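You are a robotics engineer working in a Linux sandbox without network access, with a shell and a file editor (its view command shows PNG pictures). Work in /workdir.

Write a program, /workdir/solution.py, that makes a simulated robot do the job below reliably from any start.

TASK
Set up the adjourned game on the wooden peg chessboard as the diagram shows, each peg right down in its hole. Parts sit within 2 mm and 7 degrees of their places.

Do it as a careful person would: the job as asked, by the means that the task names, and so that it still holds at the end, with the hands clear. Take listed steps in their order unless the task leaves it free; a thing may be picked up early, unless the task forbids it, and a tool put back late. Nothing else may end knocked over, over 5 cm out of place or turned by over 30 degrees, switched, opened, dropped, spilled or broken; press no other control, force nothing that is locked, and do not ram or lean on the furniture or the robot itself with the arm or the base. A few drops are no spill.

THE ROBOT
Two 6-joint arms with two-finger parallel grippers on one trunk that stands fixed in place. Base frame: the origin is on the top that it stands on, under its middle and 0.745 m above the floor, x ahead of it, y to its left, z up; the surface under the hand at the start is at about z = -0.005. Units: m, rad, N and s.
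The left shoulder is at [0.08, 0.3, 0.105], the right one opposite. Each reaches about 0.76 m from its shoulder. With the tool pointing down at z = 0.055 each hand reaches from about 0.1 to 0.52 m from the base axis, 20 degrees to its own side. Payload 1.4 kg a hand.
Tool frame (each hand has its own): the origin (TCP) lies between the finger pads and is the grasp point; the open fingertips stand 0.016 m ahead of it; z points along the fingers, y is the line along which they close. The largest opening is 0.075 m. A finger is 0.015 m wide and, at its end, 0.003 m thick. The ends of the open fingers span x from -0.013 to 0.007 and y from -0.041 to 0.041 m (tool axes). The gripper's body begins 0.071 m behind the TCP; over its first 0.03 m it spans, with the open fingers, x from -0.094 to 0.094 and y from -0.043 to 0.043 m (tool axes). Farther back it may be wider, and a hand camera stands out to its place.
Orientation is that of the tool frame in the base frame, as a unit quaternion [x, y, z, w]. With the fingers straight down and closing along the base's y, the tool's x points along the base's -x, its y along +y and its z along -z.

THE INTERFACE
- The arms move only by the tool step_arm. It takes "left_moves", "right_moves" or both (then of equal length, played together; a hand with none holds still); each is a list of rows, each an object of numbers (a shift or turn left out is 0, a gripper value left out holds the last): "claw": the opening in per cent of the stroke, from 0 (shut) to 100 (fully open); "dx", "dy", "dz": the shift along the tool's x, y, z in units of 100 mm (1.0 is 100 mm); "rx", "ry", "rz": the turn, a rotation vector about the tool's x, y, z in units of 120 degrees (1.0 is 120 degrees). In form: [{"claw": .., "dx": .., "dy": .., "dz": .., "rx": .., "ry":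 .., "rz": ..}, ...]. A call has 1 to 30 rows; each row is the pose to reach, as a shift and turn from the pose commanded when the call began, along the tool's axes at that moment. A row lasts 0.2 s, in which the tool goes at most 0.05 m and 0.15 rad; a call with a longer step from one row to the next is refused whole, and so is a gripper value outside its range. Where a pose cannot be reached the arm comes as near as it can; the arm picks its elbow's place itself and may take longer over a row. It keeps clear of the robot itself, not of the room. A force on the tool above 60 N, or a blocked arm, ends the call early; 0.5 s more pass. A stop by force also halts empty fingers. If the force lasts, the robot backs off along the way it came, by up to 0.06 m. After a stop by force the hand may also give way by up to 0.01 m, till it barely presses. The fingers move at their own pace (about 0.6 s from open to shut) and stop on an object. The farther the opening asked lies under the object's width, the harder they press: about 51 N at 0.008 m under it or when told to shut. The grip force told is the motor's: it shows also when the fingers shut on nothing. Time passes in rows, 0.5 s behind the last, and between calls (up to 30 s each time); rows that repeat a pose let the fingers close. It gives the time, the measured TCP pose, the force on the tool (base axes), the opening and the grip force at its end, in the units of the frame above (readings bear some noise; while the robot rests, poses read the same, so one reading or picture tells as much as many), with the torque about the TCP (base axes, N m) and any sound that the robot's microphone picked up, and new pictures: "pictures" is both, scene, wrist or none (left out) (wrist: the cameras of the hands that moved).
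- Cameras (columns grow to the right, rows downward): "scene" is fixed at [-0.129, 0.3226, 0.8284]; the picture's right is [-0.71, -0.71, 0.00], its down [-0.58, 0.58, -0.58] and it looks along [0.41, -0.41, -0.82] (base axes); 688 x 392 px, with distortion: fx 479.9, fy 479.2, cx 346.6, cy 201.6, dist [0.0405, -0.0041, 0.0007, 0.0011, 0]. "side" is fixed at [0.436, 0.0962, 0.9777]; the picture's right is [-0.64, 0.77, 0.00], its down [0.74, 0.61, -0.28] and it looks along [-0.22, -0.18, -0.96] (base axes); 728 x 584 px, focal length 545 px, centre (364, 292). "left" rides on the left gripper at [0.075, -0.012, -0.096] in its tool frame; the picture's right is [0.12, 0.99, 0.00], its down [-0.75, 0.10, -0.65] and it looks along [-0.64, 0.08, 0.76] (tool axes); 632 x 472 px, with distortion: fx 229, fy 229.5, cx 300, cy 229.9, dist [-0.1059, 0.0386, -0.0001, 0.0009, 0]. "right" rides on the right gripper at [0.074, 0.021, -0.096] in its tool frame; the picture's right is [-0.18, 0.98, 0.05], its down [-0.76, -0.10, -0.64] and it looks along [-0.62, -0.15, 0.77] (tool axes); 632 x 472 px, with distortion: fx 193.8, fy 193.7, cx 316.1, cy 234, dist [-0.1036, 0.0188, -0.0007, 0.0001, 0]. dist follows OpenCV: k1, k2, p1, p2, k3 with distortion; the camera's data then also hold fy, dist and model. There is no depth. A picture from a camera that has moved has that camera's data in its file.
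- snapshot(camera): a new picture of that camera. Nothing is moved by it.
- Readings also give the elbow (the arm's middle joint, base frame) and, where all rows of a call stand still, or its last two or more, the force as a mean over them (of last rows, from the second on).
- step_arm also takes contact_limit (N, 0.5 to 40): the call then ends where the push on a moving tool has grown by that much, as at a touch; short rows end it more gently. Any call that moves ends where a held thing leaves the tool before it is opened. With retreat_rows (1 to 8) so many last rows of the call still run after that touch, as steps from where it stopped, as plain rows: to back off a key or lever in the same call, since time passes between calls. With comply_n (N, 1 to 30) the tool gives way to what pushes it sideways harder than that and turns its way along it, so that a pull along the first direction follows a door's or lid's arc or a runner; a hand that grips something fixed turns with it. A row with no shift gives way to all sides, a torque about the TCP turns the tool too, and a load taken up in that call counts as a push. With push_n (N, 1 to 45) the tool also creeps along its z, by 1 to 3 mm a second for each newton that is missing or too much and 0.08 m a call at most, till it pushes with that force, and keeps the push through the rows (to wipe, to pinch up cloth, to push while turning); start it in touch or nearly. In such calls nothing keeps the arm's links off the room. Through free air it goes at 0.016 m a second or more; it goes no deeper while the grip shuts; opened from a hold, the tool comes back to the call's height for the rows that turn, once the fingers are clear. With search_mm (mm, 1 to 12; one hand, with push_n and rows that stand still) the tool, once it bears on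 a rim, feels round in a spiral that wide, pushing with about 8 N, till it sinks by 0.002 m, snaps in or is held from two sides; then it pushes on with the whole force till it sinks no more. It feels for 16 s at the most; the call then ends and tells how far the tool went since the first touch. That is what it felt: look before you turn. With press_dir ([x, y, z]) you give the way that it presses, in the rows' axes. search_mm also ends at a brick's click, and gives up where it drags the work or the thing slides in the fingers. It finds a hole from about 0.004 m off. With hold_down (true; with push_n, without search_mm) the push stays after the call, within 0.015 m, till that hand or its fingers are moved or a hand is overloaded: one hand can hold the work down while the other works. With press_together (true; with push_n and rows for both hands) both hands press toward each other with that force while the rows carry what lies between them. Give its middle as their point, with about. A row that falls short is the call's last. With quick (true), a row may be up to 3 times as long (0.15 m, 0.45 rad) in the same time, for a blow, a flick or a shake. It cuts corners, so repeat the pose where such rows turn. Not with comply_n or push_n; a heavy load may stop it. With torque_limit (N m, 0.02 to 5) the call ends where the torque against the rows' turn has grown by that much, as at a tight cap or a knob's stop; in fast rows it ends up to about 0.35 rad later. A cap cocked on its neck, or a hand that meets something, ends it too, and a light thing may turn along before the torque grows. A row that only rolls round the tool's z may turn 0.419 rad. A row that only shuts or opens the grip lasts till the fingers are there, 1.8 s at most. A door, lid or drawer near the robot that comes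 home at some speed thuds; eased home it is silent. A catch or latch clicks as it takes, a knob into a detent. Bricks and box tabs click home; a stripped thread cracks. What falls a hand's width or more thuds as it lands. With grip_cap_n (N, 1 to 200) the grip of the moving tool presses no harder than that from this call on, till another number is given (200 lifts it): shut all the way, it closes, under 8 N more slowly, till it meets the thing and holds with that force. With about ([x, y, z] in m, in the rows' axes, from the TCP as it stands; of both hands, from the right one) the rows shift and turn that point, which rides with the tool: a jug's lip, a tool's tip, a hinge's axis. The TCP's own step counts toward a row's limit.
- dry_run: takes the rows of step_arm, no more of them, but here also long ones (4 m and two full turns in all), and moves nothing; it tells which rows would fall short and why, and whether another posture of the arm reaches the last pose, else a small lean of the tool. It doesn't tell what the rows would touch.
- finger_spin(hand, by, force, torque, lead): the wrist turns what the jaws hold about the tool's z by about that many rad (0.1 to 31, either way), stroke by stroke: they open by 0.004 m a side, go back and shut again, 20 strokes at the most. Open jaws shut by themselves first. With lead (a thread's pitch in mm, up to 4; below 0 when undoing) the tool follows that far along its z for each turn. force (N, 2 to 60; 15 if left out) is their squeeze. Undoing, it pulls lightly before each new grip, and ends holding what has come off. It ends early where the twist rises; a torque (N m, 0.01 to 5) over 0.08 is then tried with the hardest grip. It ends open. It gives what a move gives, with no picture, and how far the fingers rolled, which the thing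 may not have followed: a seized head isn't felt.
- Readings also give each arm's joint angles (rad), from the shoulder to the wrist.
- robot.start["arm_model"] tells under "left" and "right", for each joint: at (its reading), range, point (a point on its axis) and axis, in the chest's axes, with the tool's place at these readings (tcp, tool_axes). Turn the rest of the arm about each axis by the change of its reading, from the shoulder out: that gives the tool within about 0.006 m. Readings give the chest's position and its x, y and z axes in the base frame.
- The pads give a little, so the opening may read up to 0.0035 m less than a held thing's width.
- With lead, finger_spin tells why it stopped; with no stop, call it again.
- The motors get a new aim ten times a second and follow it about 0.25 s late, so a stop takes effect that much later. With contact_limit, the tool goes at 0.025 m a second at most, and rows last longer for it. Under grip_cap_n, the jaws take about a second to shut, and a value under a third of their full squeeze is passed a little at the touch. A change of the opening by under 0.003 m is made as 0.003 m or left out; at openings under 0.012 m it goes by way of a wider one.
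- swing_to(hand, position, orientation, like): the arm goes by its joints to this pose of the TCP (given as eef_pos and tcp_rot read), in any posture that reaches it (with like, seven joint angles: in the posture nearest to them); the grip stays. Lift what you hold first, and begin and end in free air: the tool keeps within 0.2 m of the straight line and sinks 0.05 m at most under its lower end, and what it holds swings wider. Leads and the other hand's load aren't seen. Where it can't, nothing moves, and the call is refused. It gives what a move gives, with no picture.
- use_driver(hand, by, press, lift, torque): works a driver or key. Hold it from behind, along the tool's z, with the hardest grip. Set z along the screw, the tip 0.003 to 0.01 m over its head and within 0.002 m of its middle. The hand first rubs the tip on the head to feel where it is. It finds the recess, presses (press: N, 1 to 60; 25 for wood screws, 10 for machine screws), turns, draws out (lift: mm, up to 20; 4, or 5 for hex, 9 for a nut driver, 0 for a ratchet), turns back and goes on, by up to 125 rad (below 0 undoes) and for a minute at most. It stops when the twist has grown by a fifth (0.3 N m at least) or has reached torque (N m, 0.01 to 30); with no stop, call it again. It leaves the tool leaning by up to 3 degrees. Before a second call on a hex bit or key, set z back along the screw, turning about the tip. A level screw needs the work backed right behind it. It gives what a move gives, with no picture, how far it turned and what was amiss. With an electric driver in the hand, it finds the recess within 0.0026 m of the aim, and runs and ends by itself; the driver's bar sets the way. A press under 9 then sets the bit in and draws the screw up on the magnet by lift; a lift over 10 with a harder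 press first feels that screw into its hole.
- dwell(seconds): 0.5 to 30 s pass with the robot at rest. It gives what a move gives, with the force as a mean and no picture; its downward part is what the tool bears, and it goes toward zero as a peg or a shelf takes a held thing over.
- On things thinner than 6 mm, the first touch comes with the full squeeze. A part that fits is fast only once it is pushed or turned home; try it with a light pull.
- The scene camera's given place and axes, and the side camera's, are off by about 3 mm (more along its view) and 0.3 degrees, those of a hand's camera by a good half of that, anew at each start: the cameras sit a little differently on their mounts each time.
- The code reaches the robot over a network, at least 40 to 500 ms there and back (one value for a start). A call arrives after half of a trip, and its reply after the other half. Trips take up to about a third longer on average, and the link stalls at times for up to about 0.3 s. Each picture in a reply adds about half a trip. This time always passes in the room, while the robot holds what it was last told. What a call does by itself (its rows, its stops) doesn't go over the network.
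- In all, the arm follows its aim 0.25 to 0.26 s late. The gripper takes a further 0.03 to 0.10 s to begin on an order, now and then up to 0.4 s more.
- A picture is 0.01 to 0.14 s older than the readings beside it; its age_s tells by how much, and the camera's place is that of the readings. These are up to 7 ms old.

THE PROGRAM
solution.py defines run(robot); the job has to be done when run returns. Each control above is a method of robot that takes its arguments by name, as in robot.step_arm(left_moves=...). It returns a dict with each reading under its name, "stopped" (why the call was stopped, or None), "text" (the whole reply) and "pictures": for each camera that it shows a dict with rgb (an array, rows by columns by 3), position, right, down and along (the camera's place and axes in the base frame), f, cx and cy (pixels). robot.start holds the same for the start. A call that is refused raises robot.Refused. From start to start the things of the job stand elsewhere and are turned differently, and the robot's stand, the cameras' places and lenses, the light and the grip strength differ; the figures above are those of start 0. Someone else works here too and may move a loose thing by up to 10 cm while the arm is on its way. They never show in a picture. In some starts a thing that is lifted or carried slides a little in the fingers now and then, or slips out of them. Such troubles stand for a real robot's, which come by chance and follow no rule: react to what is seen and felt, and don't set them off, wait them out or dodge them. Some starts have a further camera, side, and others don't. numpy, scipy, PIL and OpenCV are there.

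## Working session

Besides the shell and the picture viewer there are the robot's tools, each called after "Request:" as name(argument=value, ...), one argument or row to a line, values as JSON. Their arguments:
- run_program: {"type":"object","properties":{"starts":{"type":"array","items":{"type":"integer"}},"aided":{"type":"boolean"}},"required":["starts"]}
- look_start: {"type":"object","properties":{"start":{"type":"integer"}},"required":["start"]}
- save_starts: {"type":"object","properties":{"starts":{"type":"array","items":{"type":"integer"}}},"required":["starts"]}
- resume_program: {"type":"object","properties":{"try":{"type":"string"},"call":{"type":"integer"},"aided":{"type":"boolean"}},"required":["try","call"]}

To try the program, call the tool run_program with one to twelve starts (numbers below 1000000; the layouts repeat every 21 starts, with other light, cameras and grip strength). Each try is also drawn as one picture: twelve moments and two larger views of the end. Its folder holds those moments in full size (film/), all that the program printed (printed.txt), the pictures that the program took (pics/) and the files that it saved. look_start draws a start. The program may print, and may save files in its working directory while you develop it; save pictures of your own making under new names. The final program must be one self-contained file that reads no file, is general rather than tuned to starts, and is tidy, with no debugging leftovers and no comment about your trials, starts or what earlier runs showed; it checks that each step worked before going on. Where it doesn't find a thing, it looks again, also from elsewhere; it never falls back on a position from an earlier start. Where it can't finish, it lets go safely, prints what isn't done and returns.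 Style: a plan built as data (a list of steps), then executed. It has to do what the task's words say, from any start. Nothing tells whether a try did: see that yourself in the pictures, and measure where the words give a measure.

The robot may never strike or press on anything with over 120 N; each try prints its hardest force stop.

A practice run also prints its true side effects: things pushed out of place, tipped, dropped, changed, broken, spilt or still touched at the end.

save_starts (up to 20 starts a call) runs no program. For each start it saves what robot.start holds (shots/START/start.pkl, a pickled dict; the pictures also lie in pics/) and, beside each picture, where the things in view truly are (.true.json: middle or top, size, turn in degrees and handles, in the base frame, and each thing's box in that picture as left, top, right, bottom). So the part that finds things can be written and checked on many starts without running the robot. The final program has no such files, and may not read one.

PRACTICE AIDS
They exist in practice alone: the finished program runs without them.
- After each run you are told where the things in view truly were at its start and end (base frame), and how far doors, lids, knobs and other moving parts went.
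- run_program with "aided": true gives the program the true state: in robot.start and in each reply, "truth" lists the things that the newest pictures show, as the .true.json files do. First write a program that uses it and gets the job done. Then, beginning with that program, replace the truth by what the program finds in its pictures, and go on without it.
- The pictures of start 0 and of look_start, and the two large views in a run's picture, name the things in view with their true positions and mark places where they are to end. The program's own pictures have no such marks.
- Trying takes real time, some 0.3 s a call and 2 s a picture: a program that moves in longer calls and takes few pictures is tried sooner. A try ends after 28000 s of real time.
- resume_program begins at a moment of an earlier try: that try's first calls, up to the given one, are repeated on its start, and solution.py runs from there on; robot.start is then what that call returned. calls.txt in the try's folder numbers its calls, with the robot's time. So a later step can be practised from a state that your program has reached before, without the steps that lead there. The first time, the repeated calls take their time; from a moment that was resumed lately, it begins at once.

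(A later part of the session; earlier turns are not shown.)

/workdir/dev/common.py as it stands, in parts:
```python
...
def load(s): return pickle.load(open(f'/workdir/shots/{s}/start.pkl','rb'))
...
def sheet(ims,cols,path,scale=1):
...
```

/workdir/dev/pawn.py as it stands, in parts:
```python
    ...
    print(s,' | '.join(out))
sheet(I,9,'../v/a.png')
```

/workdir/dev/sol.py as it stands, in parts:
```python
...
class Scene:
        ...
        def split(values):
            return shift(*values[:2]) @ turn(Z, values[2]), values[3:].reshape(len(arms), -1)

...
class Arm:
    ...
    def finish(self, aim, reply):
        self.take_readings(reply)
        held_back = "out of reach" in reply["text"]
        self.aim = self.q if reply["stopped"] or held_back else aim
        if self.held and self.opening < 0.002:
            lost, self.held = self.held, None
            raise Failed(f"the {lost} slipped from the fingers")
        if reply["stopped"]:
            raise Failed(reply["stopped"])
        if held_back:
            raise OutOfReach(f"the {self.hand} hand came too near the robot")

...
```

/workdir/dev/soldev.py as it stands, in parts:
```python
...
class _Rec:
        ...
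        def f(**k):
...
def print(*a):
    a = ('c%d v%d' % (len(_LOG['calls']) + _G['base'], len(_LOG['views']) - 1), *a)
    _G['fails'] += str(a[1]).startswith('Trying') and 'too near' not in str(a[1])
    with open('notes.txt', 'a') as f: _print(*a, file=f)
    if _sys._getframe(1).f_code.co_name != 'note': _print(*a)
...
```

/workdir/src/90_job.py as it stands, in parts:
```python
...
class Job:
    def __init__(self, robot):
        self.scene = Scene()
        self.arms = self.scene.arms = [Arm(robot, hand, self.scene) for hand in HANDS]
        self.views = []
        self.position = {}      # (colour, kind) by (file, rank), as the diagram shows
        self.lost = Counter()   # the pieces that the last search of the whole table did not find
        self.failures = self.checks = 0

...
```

```bash
cd /workdir/dev; python - <<E
from common import *
import os
R='/workdir/runs/027_start126033/pics/'
I=[]
for n in '727_left 741_left 768_left 788_left 791_left 810_left 816_right 823_left 838_left 841_left 844_left 868_right'.split():
    im=cv2.imread(R+n+'.png')[...,::-1].copy(); p=json.load(open(R+n+'.json'))
    cv2.putText(im,n+' '+str(np.round(p['position'],2)),(5,22),0,.7,(255,255,0),2); I.append(im)
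sheet(I,3,'../v/a.png',.75)
E
cat /workdir/src/90_job.py
```

```text
# ---------------------------------------------------------------- the job

ROUNDS, MOST_FAILURES = 4, 24   # passes over the open squares, and failed moves in all


class Job:
    def __init__(self, robot):
        self.scene = Scene()
        self.arms = self.scene.arms = [Arm(robot, hand, self.scene) for hand in HANDS]
        self.views = []
        self.position = {}      # (colour, kind) by (file, rank), as the diagram shows
        self.lost = Counter()   # the pieces that the last search of the whole table did not find
        self.failures = self.checks = 0

    def park(self, but=None):
        for arm in sorted(self.arms, key=lambda arm: abs(arm.tool[1, 3])):
            if arm is not but and abs(arm.aim - arm.rest).max() > 0.03:
                arm.travel(arm.rest)

    def survey(self, points, distance, count, normal=Z, arms=None, enough=0.0):
        """Takes pictures of the points from several sides."""
        views = []
        for arm, q in choose_views(arms or self.arms, points, normal, distance, count, enough):
            try:
                self.park(but=arm)
                arm.travel(q, STROKE)
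                views.append(arm.look())
            except Failed as reason:
                print(f"Leaving out a viewpoint: {reason}")
        return views

    def find_board(self):
        """Finds the board, calibrates both arms on it and reads which side is White's."""
        scene = self.scene
        for count in (2, 4, 8):
            if scene.board is None:
                self.views += self.survey(grid(np.arange(0.2, 0.46, 0.04), np.arange(-0.45, 0.4, 0.04)), 0.3, count)
        if scene.board is None:
            raise Failed("the board was not found")
        for wanted in (5, 8, 11):
            for arm, _ in itertools.product(self.arms, range(3)):
                arm.other.choose_rest()
                if len(arm.sightings) < wanted:
                    self.views += self.survey(scene.board_points(), 0.2, wanted + 2 - len(arm.sightings), arms=[arm])
            match = label_match([(view, view.pose @ view.board_in_camera) for view in self.views
                                 if view.board_in_camera is not None])
            note("board", round(match, 2), [round(arm.scatter(), 2) for arm in self.arms])
            if wanted == 5 and max(arm.scatter() for arm in self.arms) > 3.5:
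                print("The board was moved between two pictures; measuring it anew")
                self.views, self.arms[0].sightings, self.arms[1].sightings = [], [], []
            elif abs(match) > 0.1:
                break
        else:
            raise Failed("the board's labels could not be read")
        scene.anchored = True
        half_turn = turn(Z, np.pi * (match < 0))
        scene.board = scene.board @ half_turn
        for view in self.views:
            view.refresh()
            if view.board_in_camera is not None:
                view.board_in_camera = view.board_in_camera @ half_turn

    def read_card(self):
        """Finds the card behind the board and reads the position from its diagram."""
        scene, sightings, views = self.scene, [], list(self.views)
        foot, yaw = combinations(np.arange(0.42, 0.65, 0.02), np.arange(-20, 21, 5) * DEG)
        planes = leaning_plane(foot, scene.site[1], yaw)
        for attempt in range(5):
            found = [(view, find_checker(view, planes, CARD_SQUARE)) for view in views]
            sightings += [(view, card) for view, card in found
                          if card is not None and abs(card[2, 1] - np.sin(CARD_LEAN)) < 0.08]
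            if sightings:
                places = np.array([origin(card) for _, card in sightings])
                apart = length(places[:, None] - places)
                central = apart.sum(1).argmin()
                scene.card = sightings[central][1]
                agreeing = list(itertools.compress(sightings, apart[central] < 0.02))
                position = read_diagram(agreeing) if attempt else None
                if position:
                    self.position = position
                    return
                card, span = scene.card, np.linspace(-4, 4, 7) * CARD_SQUARE
            else:
                card = leaning_plane(0.5, scene.site[1]) @ shift(y=0.16)
                span = np.linspace(-0.3, 0.3, 9)
            views = self.survey(apply(card, grid(span, span)), 0.22, 3 + attempt, card[:3, 2])
        raise Failed("the diagram could not be read")

    def work_area(self, step, border, spot=None, radius=np.inf):
        """A grid over the part of the table where pieces may be, within radius of the spot.

        border widens that part toward the robot and to the left.
        """
        middle = np.zeros(2) if spot is None else spot[:2]
        low = np.maximum(middle - radius, (0.03 - border[0], self.scene.site[1] - 0.41))
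        high = np.minimum(middle + radius, (0.6, self.scene.site[1] + 0.39 + border[1]))
        return grid(*(np.arange(*ends, step) for ends in zip(low, high)))

    def missing(self):
        known = Counter((piece.colour, piece.kind) for piece in self.scene.pieces)
        return list((Counter(self.position.values()) - known).elements())

    def recheck(self, pieces, views, decide):
        """Fits known pieces to new views; returns those in doubt or, to decide, forgets the gone ones."""
        scene, doubtful = self.scene, []
        for piece in pieces:
            near = views_of(piece, PEG + 0.003, views, scene)
            seen = refit(piece, piece.kind, near, scene)
            note("check", piece, seen)
            score = seen.score * scene.footing(seen)
            unchanged = length(seen.at(0) - piece.at(0)) < (0.0025 if scene.on_board(piece) else 0.004)
            plain = len(near) >= 2 and score > SURE and not (piece.kind == "knight" and scene.on_board(piece))
            if not decide and not (plain and unchanged):
                doubtful.append(piece)
            elif score < LIKELY:
                scene.pieces.remove(piece)
            else:
                piece.frame, piece.score = seen.frame, seen.score
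        return doubtful

    def seek(self, area, views, decide):
        """Adds the missing pieces that show in the area; returns those in doubt."""
        sought, doubtful = self.missing(), []
        found = assign(find_candidates(views, self.scene, area, sought, len(sought) < 4), sought) if sought else []
        note("found", found)
        for piece, lead in found:
            plain = piece.score > SURE and lead > 0.12 and piece.kind != "knight"
            sure = plain or decide and piece.score > LIKELY and lead > 0.04
            (self.scene.pieces if sure else doubtful).append(piece)
        return doubtful

    def take_stock(self, spot=None):
        """Finds where all pieces are, round the spot first and everywhere if need be; returns the views."""
        scene = self.scene
        searches = [(0.16, (0.05, 0)), (np.inf, (0, 0)), (np.inf, (0.09, 0.08))]
        for radius, border in searches[spot is None:]:
            points = self.work_area(0.03, border, spot, radius)
            points = points[apply(inv(scene.card), points)[..., 2] > -0.07]
            views, self.views = self.views, []
            views += self.survey(points, 0.25, 18, enough=0.02) if np.isinf(radius) else self.survey(points, 0.2, 6)
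            for view in views:
                view.refresh()
            if np.isinf(radius):
                scene.trays = find_trays(views, self.work_area(0.0015, (0, 0.12)),
                                         [Box(scene.board, BOARD_SIZE), *POLE, *ARM_STANDS])
            area = self.work_area(0.003, border, spot, radius)
            known = [piece for piece in scene.pieces if length((points - piece.middle)[:, :2]).min() < 0.03]
            known = self.recheck(known, views, False)
            doubtful = known + self.seek(area, views, False)
            if doubtful:
                close = [piece.middle + grid([-0.015, 0.015], [-0.015, 0.015]) for piece in doubtful]
                views += self.survey(close, 0.15, min(2 + len(doubtful), 8))
                self.recheck(known, views, True)
                self.seek(area, views, True)
            scene.seen_free += [piece.middle for piece in scene.pieces if not scene.on_board(piece)]
            if not Counter(self.missing()) - self.lost:
                break
        self.lost = Counter(self.missing())
        return views

    def tell_apart(self, views):
        """Exchanges the kinds of two pieces on the board where the views show them mixed up."""
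        scene = self.scene
        seated = {scene.seated(square): square for square in self.position}
        pieces = [piece for piece in seated if piece and piece.kind != "knight"]

        @cache
        def score(piece, kind):
            model = Piece(piece.colour, kind, scene.hole(seated[piece]))
            return fit_piece(model, views_of(piece, 0.035, views, scene), scene, PEGGED, FINE, slack=1e-4).score

        for a, b in itertools.combinations(pieces, 2):
            gain = score(a, b.kind) + score(b, a.kind) - score(a, a.kind) - score(b, b.kind)
            note("gain", a, b, gain)
            if a.colour == b.colour and gain > 0.03:
                print(f"The {a} and the {b} are mixed up")
                a.kind, b.kind = b.kind, a.kind

    def piece_for(self, square):
        """The loose piece that goes to this square; like pieces share out their squares by distance."""
        scene, wanted = self.scene, self.position[square]
        squares = [other for other in self.open_squares() if self.position[other] == wanted]
        done = [scene.seated(other) for other in self.position if other not in self.open_squares()]
        pieces = [piece for piece in scene.pieces if (piece.colour, piece.kind) == wanted and piece not in done]
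        ways = [length(piece.middle - origin(scene.hole(other))) ** 2 for other in squares for piece in pieces]
        pairs = zip(*linear_sum_assignment(np.reshape(ways, (len(squares), len(pieces)))))
        return next((pieces[column] for row, column in pairs if squares[row] == square), None)

    def open_squares(self):
        return [square for square, wanted in self.position.items()
                if str(self.scene.seated(square)) != " ".join(wanted)]

    def turned_knight(self, square):
        """The knight on this square if it does not face the h file, else None."""
        piece, limit = self.scene.seated(square), (5 if self.checks < 2 else 8) * DEG
        if piece and piece.kind == "knight" and piece.frame[:3, 0] @ self.scene.board[:3, 0] < np.cos(limit):
            return piece
        return None

    def unfinished(self):
        return [square for square in self.position if square in self.open_squares() or self.turned_knight(square)]

    def clear_hands(self):
        """Gets both hands into free air and empty; returns where a piece was set aside, if one was."""
        spot = None
        for arm in sorted(self.arms, key=lambda arm: arm.held is not None):
            for attempt in range(5):
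                try:
                    arm.send_to(arm.q)
                    if attempt:     # away from the robot
                        arm.line(shift(x=0.008) @ arm.tool)
                    arm.rise()
                    if arm.held:
                        self.park(but=arm)
                        set_aside(arm)
                        spot = origin(arm.tool)
                    break
                except Failed as reason:
                    print(f"Freeing the {arm.hand} hand: {reason}")
            if arm.held:
                set_down(arm)
                spot = origin(arm.tool)
        return spot

    def fill(self, square):
        """Brings the right piece to a square, looking again and trying anew where a move fails."""
        before = self.failures
        for count in range(8):
            piece = self.piece_for(square) or self.turned_knight(square)
            hopeful = piece and self.failures < min(before + 3, MOST_FAILURES)
            move = hopeful and plan_move(self.scene, piece, square, count)
            if not move:
                note("left", piece)
                return
            note("move", move, square)
            try:
                self.park(but=move.arm)
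                for action in actions(move):
                    action(move)
            except Failed as reason:
                print(f"Trying anew: {reason}")
                untouched, spot = isinstance(reason, OutOfReach) and not move.arm.held, origin(move.arm.tool)
                move.arm.barred.append(move.arm.solve(move.pick.tool))
                aside = self.clear_hands()
                if not untouched:
                    self.failures += 1
                    self.take_stock(None if self.failures == before + 2 else spot if aside is None else aside)
            else:
                if not move.into_hole:      # it may have rolled
                    self.take_stock(origin(move.arm.tool))

    def check_board(self):
        self.checks += 1
        self.lost.clear()
        self.tell_apart(self.take_stock(origin(self.scene.board)))

    def describe(self, square):
        return f"{' '.join(self.position[square])} on {'abcdefgh'[square[0]]}{square[1] + 1}"


# ---------------------------------------------------------------- the plan

@dataclass
class Step:
    name: str
    action: Callable
    vital: bool = False     # the later steps of its plan cannot do without it


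def opening_plan(job):
    return [Step("raise the hands", job.park),
            Step("find the board", job.find_board, vital=True),
            Step("read the diagram", job.read_card, vital=True),
            Step("find the pieces", job.take_stock)]


def setting_plan(job):
    """A step for each open square, standing pieces and short ones first, and a look at the result."""
    def order(square):
        piece, (colour, kind) = job.piece_for(square), job.position[square]
        return not (piece and piece.upright), HEIGHT[kind], colour

    return [Step(f"put the {job.describe(square)}", partial(job.fill, square))
            for square in sorted(job.unfinished(), key=order)] + [Step("check the board", job.check_board)]


def closing_plan(job):
    return [Step("let go", job.clear_hands), Step("take the hands away", job.park)]


def execute(plan, job):
    """Runs the steps in turn; after one that fails, the hands are freed first."""
    for step in plan:
        try:
            step.action()
        except Exception as reason:
            print(f"Could not {step.name}: {reason}")
            note("trace")
            with suppress(Exception):
                job.clear_hands()
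            if step.vital:
                return


def run(robot):
    job = Job(robot)
    execute(opening_plan(job), job)
    for _ in range(ROUNDS):
        if job.unfinished():
            execute(setting_plan(job), job)
    execute(closing_plan(job), job)
    left = [job.describe(square) for square in job.unfinished()] if job.position else ["the whole position"]
    print(f"Not done: {', '.join(left)}" if left else "The position is set up")
```

View /workdir/v/a.png

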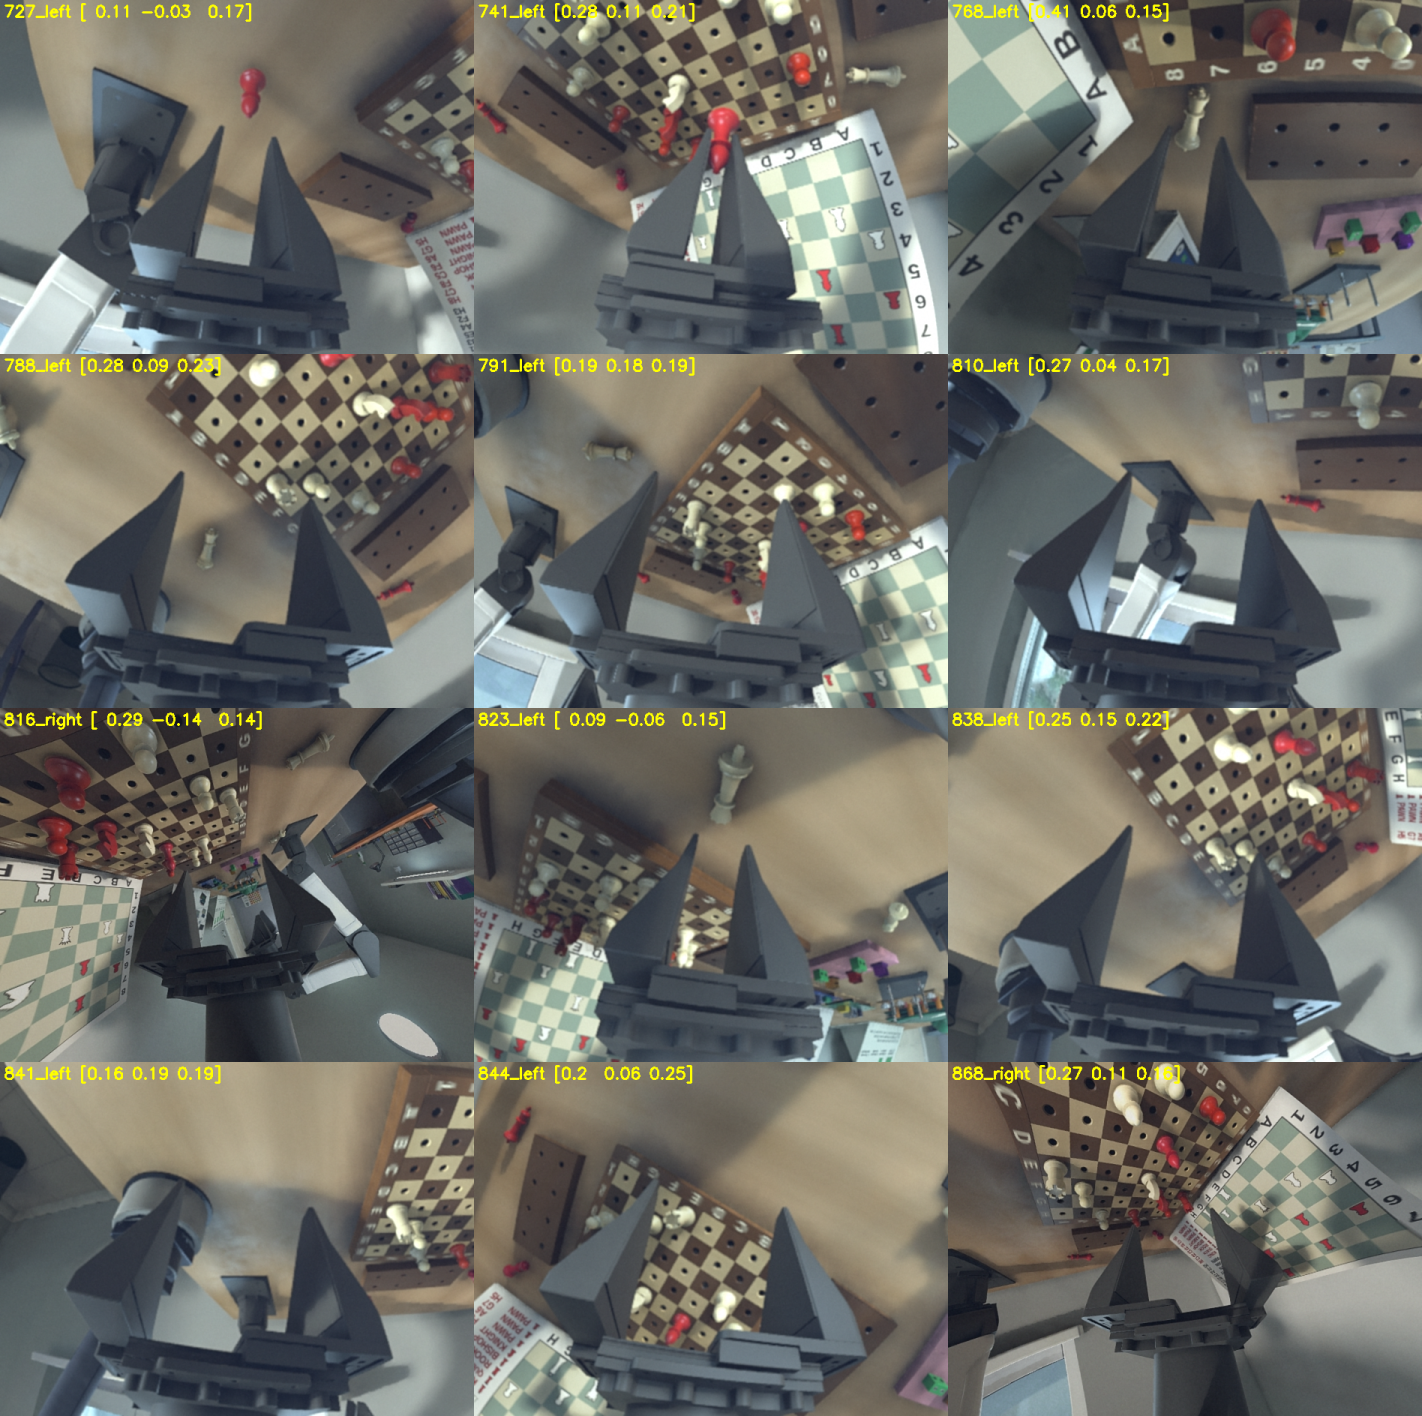

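```bash
cd /workdir/runs/027_start126033; python - <<E
import glob,os
P=sorted([f for f in os.listdir('pics') if f.endswith('png') and not f.startswith('000')],key=lambda f:int(f.split('_')[0]))
L=open('calls.txt').read().splitlines(); k=0; out=[]
for l in L:
    if 'snapshot' in l: l+=' '+P[k]; k+=1
    out.append(l)
i=[j for j,l in enumerate(out) if '823_left' in l][0]
print('\n'.join(out[i-2:i+18]))
E
cat /workdir/src/5*_*.py | head -330; ls /workdir/src
```

```text
769 1056.9 s dry_run
770 1058.5 s step_arm
771 1058.5 s snapshot 823_left.png
772 1059.7 s step_arm
773 1060.5 s step_arm
774 1061.7 s step_arm
775 1062.4 s step_arm
776 1065.0 s step_arm
777 1066.1 s step_arm
778 1068.1 s step_arm
779 1068.8 s step_arm
780 1069.5 s swing_to
781 1070.3 s step_arm
782 1071.1 s swing_to
783 1071.8 s step_arm
784 1078.7 s step_arm
785 1079.5 s swing_to
786 1079.5 s snapshot 838_left.png
787 1081.6 s step_arm
788 1082.4 s swing_to


# ---------------------------------------------------------------- what is in the way

SAFE_HEIGHT = 0.07      # loose things on the table are lower than this
POLE = [Rod(-0.03 * Z, 0.01 * Z, 0.06), Rod(0 * Z, Z, 0.028)]
ARM_STANDS = [solid for base in ARM_BASE.values() for solid in (
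    Box(shift(0.058, base[1], 0.02), (0.09, 0.22, 0.04)), Rod(base + 0.03 * Z, base + 0.1 * Z, 0.048))]
# About the zone round the robot that its controller keeps the hands out of.
KEEP_CLEAR = [Rod(-0.03 * Z, 0.006 * Z, 0.069), POLE[1]] + [solid for base in ARM_BASE.values() for solid in (
    Box(shift(*base[:2], 0.058), (0.078, 0.236, 0.1)), Rod(base, base + (0.01, 0, 0.105), 0.05))]


def leaning_plane(foot_x, foot_y=0.0, yaw=0.0):
    """Frame of a card's face that leans away from the robot, its origin on the table."""
    return shift(foot_x, foot_y) @ turn(Z, yaw - np.pi / 2) @ turn(X, CARD_LEAN)


class Scene:
    """What is known of the table."""

    def __init__(self):
        self.site = vec(0.31, 0, 0)     # the middle of the work area: where the board was first seen
        self.board = None
        self.card = None
        self.trays = []
        self.pieces = []
        self.seen_free = []             # points where pieces were found
        self.arms = []
        self.anchored = False

    def anchor(self):
        """Fits the board's place and both arms' calibration together."""
        arms = [arm for arm in self.arms if arm.sightings]
        misfits = [arm.misfit() for arm in arms]

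        def split(values):
            return shift(*values[:2]) @ turn(Z, values[2]), values[3:].reshape(len(arms), -1)

        def errors(values):
            world_shift, terms = split(values)
            return np.concatenate([f(row, world_shift) for f, row in zip(misfits, terms)])

        start = np.concatenate([np.zeros(3)] + [arm.terms for arm in arms])
        world_shift, terms = split(least_squares(errors, start, x_scale="jac", max_nfev=20).x)
        self.board = world_shift @ self.board
        self.site = origin(self.board)
        for arm, row in zip(arms, terms):
            arm.terms = row
            arm.sightings = [(*sighting[:3], self.board) for sighting in arm.sightings]

    def hole(self, square):
        """The frame of a piece that sits right down on a (file, rank) square."""
        file, rank = square
        return self.board @ shift((file - 3.5) * SQUARE, (rank - 3.5) * SQUARE, -PEG)

    def seated(self, square):
        """The piece that sits right down in the square's hole, or None."""
        return next((piece for piece in self.pieces if piece.axis[2] > np.cos(7 * DEG)
                     and length(origin(piece.frame) - origin(self.hole(square))) < 0.003), None)

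    def board_points(self):
        span = np.linspace(-0.11, 0.11, 7)
        return apply(self.board, grid(span, span))

    def on_board(self, piece):
        return (abs(apply(inv(self.board), piece.middle)[:2]) < BOARD_SIZE[:2] / 2).all()

    def move_board(self, board):
        """Takes a new pose for the board; the pieces on it go along."""
        for piece in filter(self.on_board, self.pieces):
            piece.frame = board @ inv(self.board) @ piece.frame
        self.board = board

    def blocks(self):
        return self.trays + ([] if self.board is None else [Box(self.board, BOARD_SIZE)])

    def surface(self, points):
        """Height of what a piece would rest on at these points."""
        return np.max([block.size[2] * (block.distance(points * [1, 1, 0] + 0.005 * Z) < 0)
                       for block in self.blocks()], 0)

    def footing(self, piece):
        """1 for a piece that rests on something, less the more it floats or is sunk in."""
        corners = np.vstack(PARTS[piece.kind])
        points = apply(piece.frame, corners)
        gaps = np.min([block.distance(points) for block in self.blocks()], 0)
        in_hole = piece.upright & (corners[:, 2] < PEG) & (gaps < 0)
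        gap = np.minimum(np.where(in_hole, 0, gaps), points[:, 2]).min()
        return 1 / np.hypot(1, (gap / 0.006) ** 2)

    def in_sight(self, eye, points):
        clear = np.ones(points.shape[:-1], bool)
        low = points[..., 2] < BOARD_SIZE[2]
        for block in self.blocks():
            clear[low] &= block.entry(eye, points[low]) > 1
        return clear

    def overlapped(self, eye, points, piece):
        """Whether points of a piece are in one line of sight with any other piece."""
        others = [other.spheres() for other in self.pieces if 0.002 < other.distance(piece.middle) < 0.09]
        if not others:
            return np.zeros(len(points), bool)
        centres, radii = (np.concatenate(column) for column in zip(*others))
        along = unit(points - eye) @ (centres - eye).T
        return (length(centres - eye) ** 2 - along ** 2 < radii ** 2).any(1)

    def connectors(self):
        """The parts that stand in the foam tray."""
        return [Box(tray.frame @ shift(z=0.02), tray.size + (-0.02, -0.024, 0.02))
                for tray in self.trays if tray.size is FOAM_SIZE]

    def card_box(self):
        return Box(self.card @ shift(0.058, -0.01, 0.002), (0.43, 0.33, 0.05))

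    def side_card(self, edge=-np.inf):
        """Where a second card may lean, to the left of the diagram and of y = edge."""
        return Box(leaning_plane(0.445, max(edge, self.site[1] + 0.29) + 2), (4, 4, 1))

    def surroundings(self, known_free):
        """The robot's own stand, the card, and bounds for what lies beyond the work area.

        The bounds give way to the points in known_free and to those where pieces were seen.
        """
        x, y, _ = np.transpose([[0.42, -0.39, 0], [0.42, 0.45, 0], self.site + (0.11, -0.38, 0),
                                *self.seen_free, *known_free])
        solids = POLE + ARM_STANDS + self.connectors() + [
            Box(shift(0, y.min() - 0.04) @ turn(X, -np.pi / 2), (4, 4, 1)),
            Box(shift(0, y.max() + 0.04) @ turn(X, np.pi / 2), (4, 4, 1)),
            Box(shift(-0.23, self.site[1] - 0.61, 0.19), (1, 0.5, 0.13))]       # the window sill
        far = x.max() + 0.015
        if self.card is None:
            return solids + [Box(leaning_plane(far), (4, 4, 1))]
        return solids + [self.card_box(), self.side_card(y[x > 0.425].max(initial=-1) + 0.06),
                         Box(leaning_plane(max(far, self.card[0, 3] - 0.06)), (4, 4, 1))]

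    def clearance(self, arm, q, opening, held=None, floor=0, ignore=None, known_free=(), alone=False):
        """The arm's least gap to anything in each posture; if alone, with the other arm at rest."""
        solids = self.surroundings(known_free) + self.blocks() + [Box(shift(z=floor), (4, 4, 1))]
        solids += [piece for piece in self.pieces if piece is not ignore]
        solids += arm.other.rods(arm.other.rest if alone else arm.other.q)
        return arm.gaps(q, opening, held, solids)
10_geometry.py
20_shapes.py
30_view.py
35_reading.py
40_table.py
45_pieces.py
50_scene.py
60_arm.py
70_survey.py
75_planning.py
80_handling.py
90_job.py
```

```bash
cd /workdir
for d in runs/026_* runs/027_*; do echo "== $d: $(grep -v 'position is set' $d/printed.txt | sed 's/Trying anew: the //; s/ from the fingers//' | tr '\n' ';')"; done; cat src/75_planning.py
```

```text
== runs/026_start105029: red bishop slipped;
== runs/026_start210021: cream bishop slipped;cream king slipped;
== runs/026_start21030: red rook slipped;left hand would come too near the robot;left hand came too near the robot;
== runs/026_start315022: right hand would come too near the robot;Trying anew: stopped in row 2 (right hand): the held thing left the tool; the commanded pose is now the measured one;
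== runs/026_start420023: 
== runs/026_start42031: 
== runs/026_start525024: right hand came too near the robot;Freeing the right hand: the right hand came too near the robot;right hand would come too near the robot;right hand came too near the robot;Freeing the right hand: the right hand came too near the robot;right hand would come too near the robot;right hand would come too near the robot;
== runs/026_start630025: cream pawn slipped;
== runs/026_start63032: 
== runs/026_start735026: cream pawn does not show where it was;
== runs/026_start840027: cream pawn slipped;cream bishop does not show where it was put;cream bishop does not show where it was;cream bishop slipped;cream queen slipped;cream queen slipped;
== runs/026_start945028: 
== runs/027_start126033: cream pawn does not show where it was;cream queen slipped;Leaving out a viewpoint: the left hand came too near the robot;Not done: cream queen on d3;
== runs/027_start231034: cream knight slipped;cream knight does not show where it was;cream knight slipped;cream knight cannot be put down as it is held;
== runs/027_start336035: 
== runs/027_start441036: cream pawn slipped;
== runs/027_start546037: red pawn does not show where it was;
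== runs/027_start651038: 
== runs/027_start756039: red bishop slipped;
== runs/027_start861040: red queen slipped;red queen slipped;left hand would come too near the robot;
== runs/027_start966041: 


# ---------------------------------------------------------------- planning a move

# Heights (mm) at which a piece is taken: by the body, and by the head where it is to swing.
GRIP_HEIGHTS = {"pawn": (30, 32), "rook": (37, 40), "knight": (33, 37), "bishop": (35, 41),
                "queen": (41, 51), "king": (43, 53)}
# Points (x, z in mm) of the pads that may meet it, each with a cost for being near their edge.
PAD_POINTS = [(-1, 7, 0), (-2.5, 9.5, 0.7), (2, 11, 2), (-4.5, 11, 2), (2.5, 12.5, 6), (-4, 12.5, 6)]
GRIP_WIDTH = 0.014
SWING_COST, STOPOVER_COST = 3, 10
TURNS = np.arange(-180, 180, 10) * DEG      # of a piece about its axis when it is put down


@dataclass
class Grip:
    """How the fingers hold a piece.

    A slant below zero has the peg toward the hand's camera. spin turns the hand round the
    piece's axis, and a twist of a quarter turn has the fingers close along that axis.
    """
    height: float
    slant: float
    pad: np.ndarray
    cost: float = 0.0
    swings: bool = False
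    width: float = GRIP_WIDTH
    spin: float = 0.0
    twist: float = 0.0

    @property
    def tool(self):
        """The tool's pose in the piece's frame."""
        return shift(z=self.height) @ turn(Z, self.spin) @ DOWN @ turn(X, self.twist) \
            @ turn(Y, self.slant) @ pose(position=-self.pad)


def grips_for(kind):
    """Lists of grips of one width each: by body or head, then by the foot, then end to end."""
    body, head = GRIP_HEIGHTS[kind]
    pads = [(vec(x, 0, z) * MM, cost) for x, z, cost in PAD_POINTS]
    usual = [Grip(height * MM, slant * DEG, pad, cost + (height == head and slant > -40),
                  height == head and slant <= -40 and pad[0] < -0.002)
             for height in (body, head) for pad, cost in pads for slant in range(-120, 101, 10)]
    if kind == "knight":        # by the cheeks, or by nose and mane
        for spins, width, cost in (((0, 180), 0.01, 0), ((90, 270), 0.019, 8)):
            yield [replace(grip, spin=spin * DEG, width=width, cost=grip.cost + cost / (1 + 3 * grip.swings))
                   for grip in usual for spin in spins]
    else:
        yield usual
    yield [Grip(0.0115, way * slant * DEG, pad, cost + 5, width=0.02)
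           for pad, cost in pads[:4] for slant in range(60, 121, 10) for way in (1, -1)]
    yield [Grip(HEIGHT[kind] / 2, 0, pad, cost + 7, width=HEIGHT[kind], twist=way * twist * DEG)
           for pad, cost in pads[:4] for twist in range(80, 101, 5) for way in (1, -1)]


def pose_costs(arm, piece, tools, width):
    """The cost of having the hand at each pose, and the opening that it has best there."""
    q = arm.solve(tools)
    margin = np.minimum(joint_margin(q), joint_margin(arm.solve(shift(z=0.025) @ tools)) + 0.02)
    costs, openings = np.full(len(tools), np.inf), np.zeros(len(tools))
    usable = np.flatnonzero((margin > 0.04) & (tools[:, 2, 2] < -0.7) & (abs(tools[:, 2, 1]) < 0.45))
    reach = length(origin(tools) - origin(arm.stand))
    base = (np.maximum(0.15 - margin, 0) / 0.08) ** 2 + (np.maximum(reach - 0.35, 0) / 0.12) ** 2 \
        + ((tools[:, 2, 0] + 0.15) / 0.35) ** 2 + (tools[:, 2, 1] / 0.2) ** 2
    for solids, scale in (KEEP_CLEAR + arm.other.rods(arm.other.rest), 0.009), ([arm.scene.side_card()], 0.018):
        base[usable] += ((0.03 - arm.gaps(q[usable], width + 0.01, None, solids)) / scale) ** 2
    for posture in arm.barred:
        base += 12 * np.exp(-(length(q - posture) / 0.35) ** 2
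                            - (length(origin(tools) - origin(arm.tool_at(posture))) / 0.03) ** 2)

    def gaps(poses, opening):
        return arm.scene.clearance(arm, arm.solve(poses), opening, ignore=piece, alone=True)

    for play in (0.007, 0.004, 0.002, 0.001):
        opening = min(width + 2 * play, STROKE)
        gap = gaps(shift(z=0.006) @ tools[usable], opening)
        tight = gap < 0.0055
        gap[tight] -= gaps(tools[usable[tight]], opening) < -0.001
        cost = base[usable] + ((0.007 - np.minimum(gap, play)) / 0.002) ** 2
        better = (gap > -0.001) & (cost < costs[usable])
        costs[usable[better]], openings[usable[better]] = cost[better], opening
        usable = usable[gap < play * 0.6]
    return costs, openings


@dataclass
class Stance:
    """A pose of the hand at which a piece is taken or let go, and the piece's frame there."""
    cost: float
    tool: np.ndarray
    opening: float
    frame: np.ndarray


def best_stances(arm, piece, frames, holds, width=GRIP_WIDTH, extra=0.0):
    """For each hold (the tool in the piece's frame), the best stance among the piece's frames."""
    tools = frames @ np.array(holds)[:, None]
    costs, openings = (column.reshape(len(holds), -1)
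                       for column in pose_costs(arm, piece, tools.reshape(-1, 4, 4), width))
    costs += extra
    return [Stance(costs[best], tools[best], openings[best], frames[best[1]])
            for best in enumerate(costs.argmin(1))]


def pick_stances(arm, piece, grips):
    holds, width = [grip.tool for grip in grips], grips[0].width
    if piece.kind == "knight" and width < 0.02:
        return best_stances(arm, piece, piece.frame @ turn(Z, vec(0, -8, 8) * DEG), holds, width, (0, 1, 1))
    frames = frame_along(piece.axis, origin(piece.frame)) @ turn(Z, np.arange(0, 360, 6) * DEG)
    return best_stances(arm, piece, frames, holds, width)


def put_stances(arm, piece, places, holds, width=GRIP_WIDTH, place_costs=0.0):
    frames = places[:, None] @ turn(Z, TURNS)
    # A hand that leans far gives way sideways when it presses on a peg.
    lean = np.maximum(abs(np.array(holds)[:, 2, :1] + 0.05) - 0.4, 0) * (places[0, 2, 2] > 0.9)
    return best_stances(arm, piece, frames.reshape(-1, 4, 4), holds, width, place_costs + 200 * lean ** 2)


def uncrowded(points, solids, room):
    """Which of the points have this much room, and a cost for each that has little more."""
    gap = np.min([solid.distance(points) for solid in solids] + [np.ones(len(points))], 0)
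    return gap > room, 6 * np.maximum(1.5 - gap[gap > room] / room, 0)


def free_spots(scene, pieces):
    """Points of the table where a piece can lie, and how crowded each is."""
    points = grid(np.arange(0.13, 0.45, 0.02), scene.site[1] + np.arange(-0.32, 0.3, 0.02), 0.0085)
    points = points.reshape(-1, 3)
    free, crowding = uncrowded(points, pieces + scene.blocks() + scene.surroundings([]), 0.04)
    return points[free], crowding


def free_holes(scene, pieces):
    """Holes of the board where a piece can stand, and how crowded each is."""
    places = scene.hole(combinations(range(8), range(8)))
    free, crowding = uncrowded(origin(places) + 0.03 * Z, pieces, 0.022)
    return places[free], crowding


def stopovers(scene, piece, giver, taker):
    """Free places where one arm can leave a piece and the next can take it up, the best first."""
    head, pad = GRIP_HEIGHTS[piece.kind][1] * MM, vec(-2.5, 0, 9.5) * MM
    others = [other for other in scene.pieces if other is not piece]
    if piece.upright:
        (places, costs), slants = free_holes(scene, others + [piece]), (-20, -20)
    else:
        spots, crowding = free_spots(scene, others)
        places = pose(position=spots)[:, None] @ turn(Z, np.arange(0, 360, 30) * DEG) \
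            @ turn(X, 94 * DEG) @ shift(z=-0.03)
        places, costs, slants = places.reshape(-1, 4, 4), np.repeat(crowding, 12), (90, -90)
    for arm, slant in zip((giver, taker), slants):
        tools = places[:, None] @ turn(Z, np.arange(0, 360, 30) * DEG) @ Grip(head, slant * DEG, pad).tool
        costs += pose_costs(arm, piece, tools.reshape(-1, 4, 4), GRIP_WIDTH)[0].reshape(-1, 12).min(1)
    return places[[k for k in np.argsort(costs) if np.isfinite(costs[k])]]


@dataclass
class Move:
    """One arm takes a piece, perhaps has it swung to another slant, and puts it at one of places."""
    cost: float
    arm: Arm
    piece: Piece
    grip: Grip
    pick: Stance
    swing_to: float | None
    places: np.ndarray
    place_costs: np.ndarray
    put: Stance | None = None

    def __post_init__(self):
        self.board = self.arm.scene.board
        self.into_hole = self.places[0, 2, 2] > 0.9


def moves_to(arm, piece, grips, picks, places, place_costs=0.0, extra=0.0):
    """Every way for an arm to bring the piece to one of the places."""
    ways = [(grip, pick, None) for grip, pick in zip(grips, picks) if np.isfinite(pick.cost)]
    if not ways or not len(places):
        return []
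    grip, pick, _ = min(ways, key=lambda way: (not way[0].swings, 3 * way[0].cost + way[1].cost))
    ways += [(grip, pick, slant * DEG) for slant in (-25, -15, -5) if grip.swings]
    holds = [(grip if slant is None else replace(grip, slant=slant)).tool for grip, _, slant in ways]
    puts = put_stances(arm, piece, places, holds, grip.width, place_costs)
    swing_cost = SWING_COST + 2 * grip.cost     # a poor grip is worse when it is a light one
    return [Move(extra + grip.cost + pick.cost + put.cost + swing_cost * (slant is not None),
                 arm, piece, grip, pick, slant, places, place_costs)
            for (grip, pick, slant), put in zip(ways, puts) if np.isfinite(put.cost)]


def plan_move(scene, piece, square, moves_made=0):
    """The best move that brings a piece to its square, or to a stopover on the way; else None.

    A knight is to face the h file, as in the diagram; where that takes a second move, it is
    first set down in its hole turned. A piece that is in the way goes to a stopover first.
    """
    hole = scene.hole(square)[None]
    centres, radii = replace(piece, frame=hole[0]).spheres()
    blockers = [other for other in scene.pieces if other is not piece and (other.distance(centres) < radii).any()]
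    there = not blockers and scene.seated(square) is piece
    piece = blockers[0] if blockers else piece
    place_costs = np.where((TURNS != 0) & (piece.kind == "knight"), np.inf if there else 4 + 2.5 * abs(TURNS), 0)
    hanging = Grip(GRIP_HEIGHTS[piece.kind][1] * MM, -20 * DEG, 0.01 * Z).tool
    onward = {arm: STOPOVER_COST * (1 + moves_made / 2) + put_stances(arm, piece, hole, [hanging])[0].cost
              for arm in scene.arms}
    places_for, moves = cache(partial(stopovers, scene, piece)), []

    def promising(cost):
        return cost < min((move.cost for move in moves), default=np.inf)

    for grips in grips_for(piece.kind):
        picks = {arm: pick_stances(arm, piece, grips) for arm in scene.arms if promising(grips[0].cost)}
        for arm in () if blockers else picks:
            moves += moves_to(arm, piece, grips, picks[arm], hole, place_costs)
        for giver, taker in () if there else itertools.product(picks, scene.arms):
            if promising(grips[0].cost + onward[taker] + min(pick.cost for pick in picks[giver])):
                places = places_for(giver, taker)
                moves_there = partial(moves_to, giver, piece, grips, picks[giver], extra=onward[taker])
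                moves += moves_there(places[:3])
                if not moves:
                    moves += moves_there(places[3:100:4])
    return min(moves, key=lambda move: move.cost, default=None)
```

```bash
cd /workdir; sed -n 1,50p src/20_shapes.py; cat dev/rn.py; for d in runs/02[1-5]_*; do grep -H -B6 "slipped" $d/printed.txt | grep -E "move|grip|slipped" | cut -c1-230; done | head -80
```

```text
# ---------------------------------------------------------------- shapes

SQUARE = 0.026
BOARD_SIZE = np.array([0.236, 0.236, 0.022])
RACK_SIZE = np.array([0.156, 0.08, 0.014])
FOAM_SIZE = np.array([0.132, 0.096, 0.014])
CARD_SQUARE = 0.0324
CARD_LEAN = 60 * DEG
PEG = 0.009
COLOURS = ("cream", "red")

# Turned outlines as (height over the peg's tip, radius) in mm.
FOOT = [(0, 1.3), (4, 2.75), (8.9, 2.75), (9, 9.7), (11.6, 10), (13.6, 8.3), (15.2, 8.5),
        (17.2, 6.7)]
PROFILES = {kind: np.array(FOOT + upper) * MM for kind, upper in {
    "pawn": [(20, 4.9), (25.9, 3.7), (26, 6.1), (27.5, 6.1), (28.3, 3.3), (30.2, 4.9),
             (33.3, 5.7), (36.2, 4.9), (38.2, 2.9), (39, 0.5)],
    "rook": [(32.5, 5.8), (34, 7.4), (45, 7.4)],
    "knight": [(19, 6.7)],
    "bishop": [(20, 5.4), (31.7, 3.9), (32, 6.8), (33.5, 6.8), (34, 3.7), (37, 5.4), (41, 6.15),
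               (45, 4.6), (49.3, 1.4), (50.4, 1.8), (52, 0.5)],
    "queen": [(20.5, 5.5), (37.2, 4.1), (37.5, 7), (39, 7), (39.5, 4.2), (44, 5), (51, 6.9),
              (52.5, 6.7), (53.8, 1.4), (55.5, 1.7), (57, 0.5)],
    "king": [(20.5, 5.7), (39.7, 4.3), (40, 7), (41.5, 7), (42, 4.5), (46, 5.2), (53, 6.7),
             (54.1, 6), (55.3, 1.8), (60, 2.4), (64, 1.4)]}.items()}
# The knight's head: convex (forward, height) outlines in mm of a slab 9 mm thick.
HORSE = [[(-6.1, 19), (-7.5, 29.1), (-7.2, 32.5), (1.6, 30.8), (5.9, 23), (6, 19)],
         [(-7.5, 29.1), (-6.9, 36.5), (-3.8, 42), (2.3, 46.4), (3.1, 43.5), (1.6, 30.8)],
         [(0, 33.8), (3.1, 43.5), (9.9, 35.4), (9.7, 34.2), (7.3, 33)]]
KINDS = tuple(PROFILES)
HEIGHT = {kind: PROFILES[kind][-1, 0] for kind in KINDS} | {"knight": 0.047}


def convex_parts(kind):
    """Point sets whose convex hulls together make up a piece."""
    angles = np.linspace(0, 2 * np.pi, 24, endpoint=False)
    rings = [vec(r * np.cos(angles), r * np.sin(angles), h) for h, r in PROFILES[kind]]
    parts = [np.vstack(pair) for pair in zip(rings, rings[1:])]
    if kind == "knight":
        parts += [np.array([(x, y, z) for x, z in part for y in (-4.5, 4.5)]) * MM for part in HORSE]
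    return parts


PARTS = {kind: convex_parts(kind) for kind in KINDS}


@dataclass(eq=False)
class Piece:
"loads a logged run (016 on) as View objects of the current code"
import pickle,numpy as np,cv2,time,sys
from common import sheet,crop
from sol import *
import sol as S
from data import text,show,POS,align
np.set_printoptions(precision=1,suppress=True,linewidth=200)
class Run:
    def __init__(s,run):
        s.dir=f'/workdir/runs/{run}'; L=s.L=pickle.load(open(s.dir+'/log.pkl','rb')); s.base=L.get('base',0)
        sc=s.sc=Scene(); sc.board=L['board']; sc.card=L['card']; sc.anchored=True; sc.site=L.get('site',origin(sc.board))
        sc.trays=[Box(b[0],FOAM_SIZE if b[1][0]<.14 else RACK_SIZE) for b in L['trays']]
        import glob,os
        F=sorted((f for f in glob.glob(s.dir+'/pics/*.png') if not os.path.basename(f).startswith('000_')),key=lambda f:int(os.path.basename(f).split('_')[0]))
        C=[i+1+s.base for i,c in enumerate(L['calls']) if c[0]=='snapshot']; s.pic=dict(zip(C,F[-len(C):]))
        it=iter(range(1,9))
        class R:
            start=L['start']; Refused=KeyboardInterrupt
            def __getattr__(_,n): return lambda **k: s.reply(next(it)+s.base)
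        r=R(); sc.arms=[Arm(r,h,sc) for h in HANDS]; s.A=dict(zip(HANDS,sc.arms))
        for a in sc.arms: a.terms=L['terms'][a.hand]; a.q=a.aim=REST
        for a in sc.arms: a.choose_rest(); a.q=a.aim=a.rest
    def call(s,c): return s.L['calls'][c-1-s.base]
    def reply(s,c):
        n,k,r=s.call(c)[:3]
        if n=='snapshot':
            h=k['camera']; r=dict(r,pictures={h:dict(r['pictures'][h],rgb=cv2.imread(s.pic[c])[...,::-1].copy())})
        return r
    def view(s,n,state=True):
        m=s.L['views'][n]; a=s.A[m['hand']]; a.aim=m['q']+m['lead']; a.q=m['q']; a.opening=m['opening']; a.terms=m['terms']
        a.held=m['held'] and Piece(*m['held'])
        v=View(a,s.reply(m['call']+s.base)['pictures'][a.hand]); v.tag=m['tag']; v.n=n; v.call=m['call']+s.base; v.board_in_camera=m['board_in_camera']; v.m=m
        v.pose,v.tool=m['pose'],m['tool']
        if state: s.sc.pieces=[Piece(*p) for p in m['pieces']]; s.sc.board=m['board']
        v.truth=s.call(v.call)[2].get('truth'); return v
    def q(s,c,h):
        r=s.call(c)[2]; a=s.A[h]
        return inverse(inv(a.stand)@pose(Rotation.from_quat(r[h+'_tcp_rot']).as_matrix(),r[h+'_eef_pos']))
    def aims(s):
        "commanded pose (base frame) of each hand after each call"
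        A={h:None for h in HANDS}; out={}
        for i,(n,k,r,*_) in enumerate(s.L['calls']):
            if isinstance(r,str): continue
            if n=='swing_to': A[k['hand']]=pose(Rotation.from_quat(k['orientation']).as_matrix(),k['position'])
            for h in HANDS:
                if n=='step_arm' and h+'_moves' in k:
                    w=k[h+'_moves'][-1]; A[h]=A[h]@nudge([w.get(x,0)*120*DEG for x in('rx','ry','rz')]+[w.get(x,0)*.1 for x in('dx','dy','dz')])
                    if r['stopped']: A[h]=pose(Rotation.from_quat(r[h+'_tcp_rot']).as_matrix(),r[h+'_eef_pos'])
            out[i+1+s.base]=dict(A)
        return out
    def trace(s,c0,c1):
        AA=s.aims()
        for c in range(c0,c1+1):
            n,k,r=s.call(c)[:3]
            if n=='snapshot': print(c,'snap',k['camera']); continue
            if n=='dry_run' or isinstance(r,str): print(c,n,(r if isinstance(r,str) else r['text'])[:100]); continue
            h=k.get('hand') or [h for h in HANDS if h+'_moves' in k][0]; a=s.A[h]; q=s.q(c,h); aim=inverse(inv(a.stand)@AA[c][h])
            print(c,n[:5],h[0],len(k.get(h+'_moves',[])),'p',np.round(origin(a.tool_at(q))/MM).astype(int),'q',np.round(q*100).astype(int),'lag',np.round((aim-q)*1e3).astype(int),'F',np.round(r[h+'_force']).astype(int),'w%.0f'%(r[h+'_grip_width']/MM),(r['stopped'] or '')[:40])
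def true_piece(R,v,name,near=None):
    "centre (world), record"
    b=None
    for c in range(v.call,0,-1):
        r=R.call(c)[2]
        if isinstance(r,dict) and r.get('truth'):
            b=next((t for t in r['truth'] if 'chessboard' in t['name']),None)
            if b: break
    B=R.sc.board; k=np.round((heading(B[:3,0])-b['yaw']*DEG)/(np.pi/2)); W=B@turn(Z,-k*np.pi/2)@inv(shift(*b['centre'][:2],b['centre'][2]+.011)@turn(Z,b['yaw']*DEG))
    T=[(apply(W,t['centre']),dict(t,wyaw=t['yaw']*DEG+heading(W[:3,0]))) for t in v.truth or [] if t['name'].startswith(name)]
    return T if near is None else min(T,key=lambda t:length(t[0]-near),default=None)
runs/021_start12/printed.txt:c384 v63 Trying anew: the red pawn slipped from the fingers
runs/021_start12/printed.txt:c963 v130 Freeing the left hand: the cream king slipped from the fingers
runs/021_start16/printed.txt:c765 v100 Trying anew: the red queen slipped from the fingers
runs/021_start16/printed.txt:c806 v107 Trying anew: the red queen slipped from the fingers
runs/021_start19/printed.txt:c447 v102 Trying anew: the red pawn slipped from the fingers
runs/022_start14/printed.txt:c782 v112 Trying anew: the cream queen slipped from the fingers
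runs/022_start16/printed.txt:c835 v104 Trying anew: the red queen slipped from the fingers
runs/022_start2/printed.txt:c785 v97 Trying anew: the red queen slipped from the fingers
runs/022_start8/printed.txt:c890 v114 Trying anew: the red queen slipped from the fingers
runs/023_start120/printed.txt:c827 v133 Trying anew: the red bishop slipped from the fingers
runs/023_start122/printed.txt:c285 v53 Trying anew: the red pawn slipped from the fingers
runs/023_start122/printed.txt:c476 v81 Trying anew: the cream rook slipped from the fingers
runs/023_start122/printed.txt:c655 v111 Trying anew: the cream knight slipped from the fingers
runs/023_start122/printed.txt:c970 v154 Trying anew: the cream bishop slipped from the fingers
runs/023_start124/printed.txt:c690 v99 Trying anew: the cream queen slipped from the fingers
runs/023_start124/printed.txt:c737 v106 Trying anew: the cream queen slipped from the fingers
runs/024_start138/printed.txt:c258 v50 Trying anew: the cream pawn slipped from the fingers
runs/025_start159/printed.txt:c728 v102 Trying anew: the cream queen slipped from the fingers
runs/025_start159/printed.txt:c1191 v162 Trying anew: the cream queen slipped from the fingers
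```

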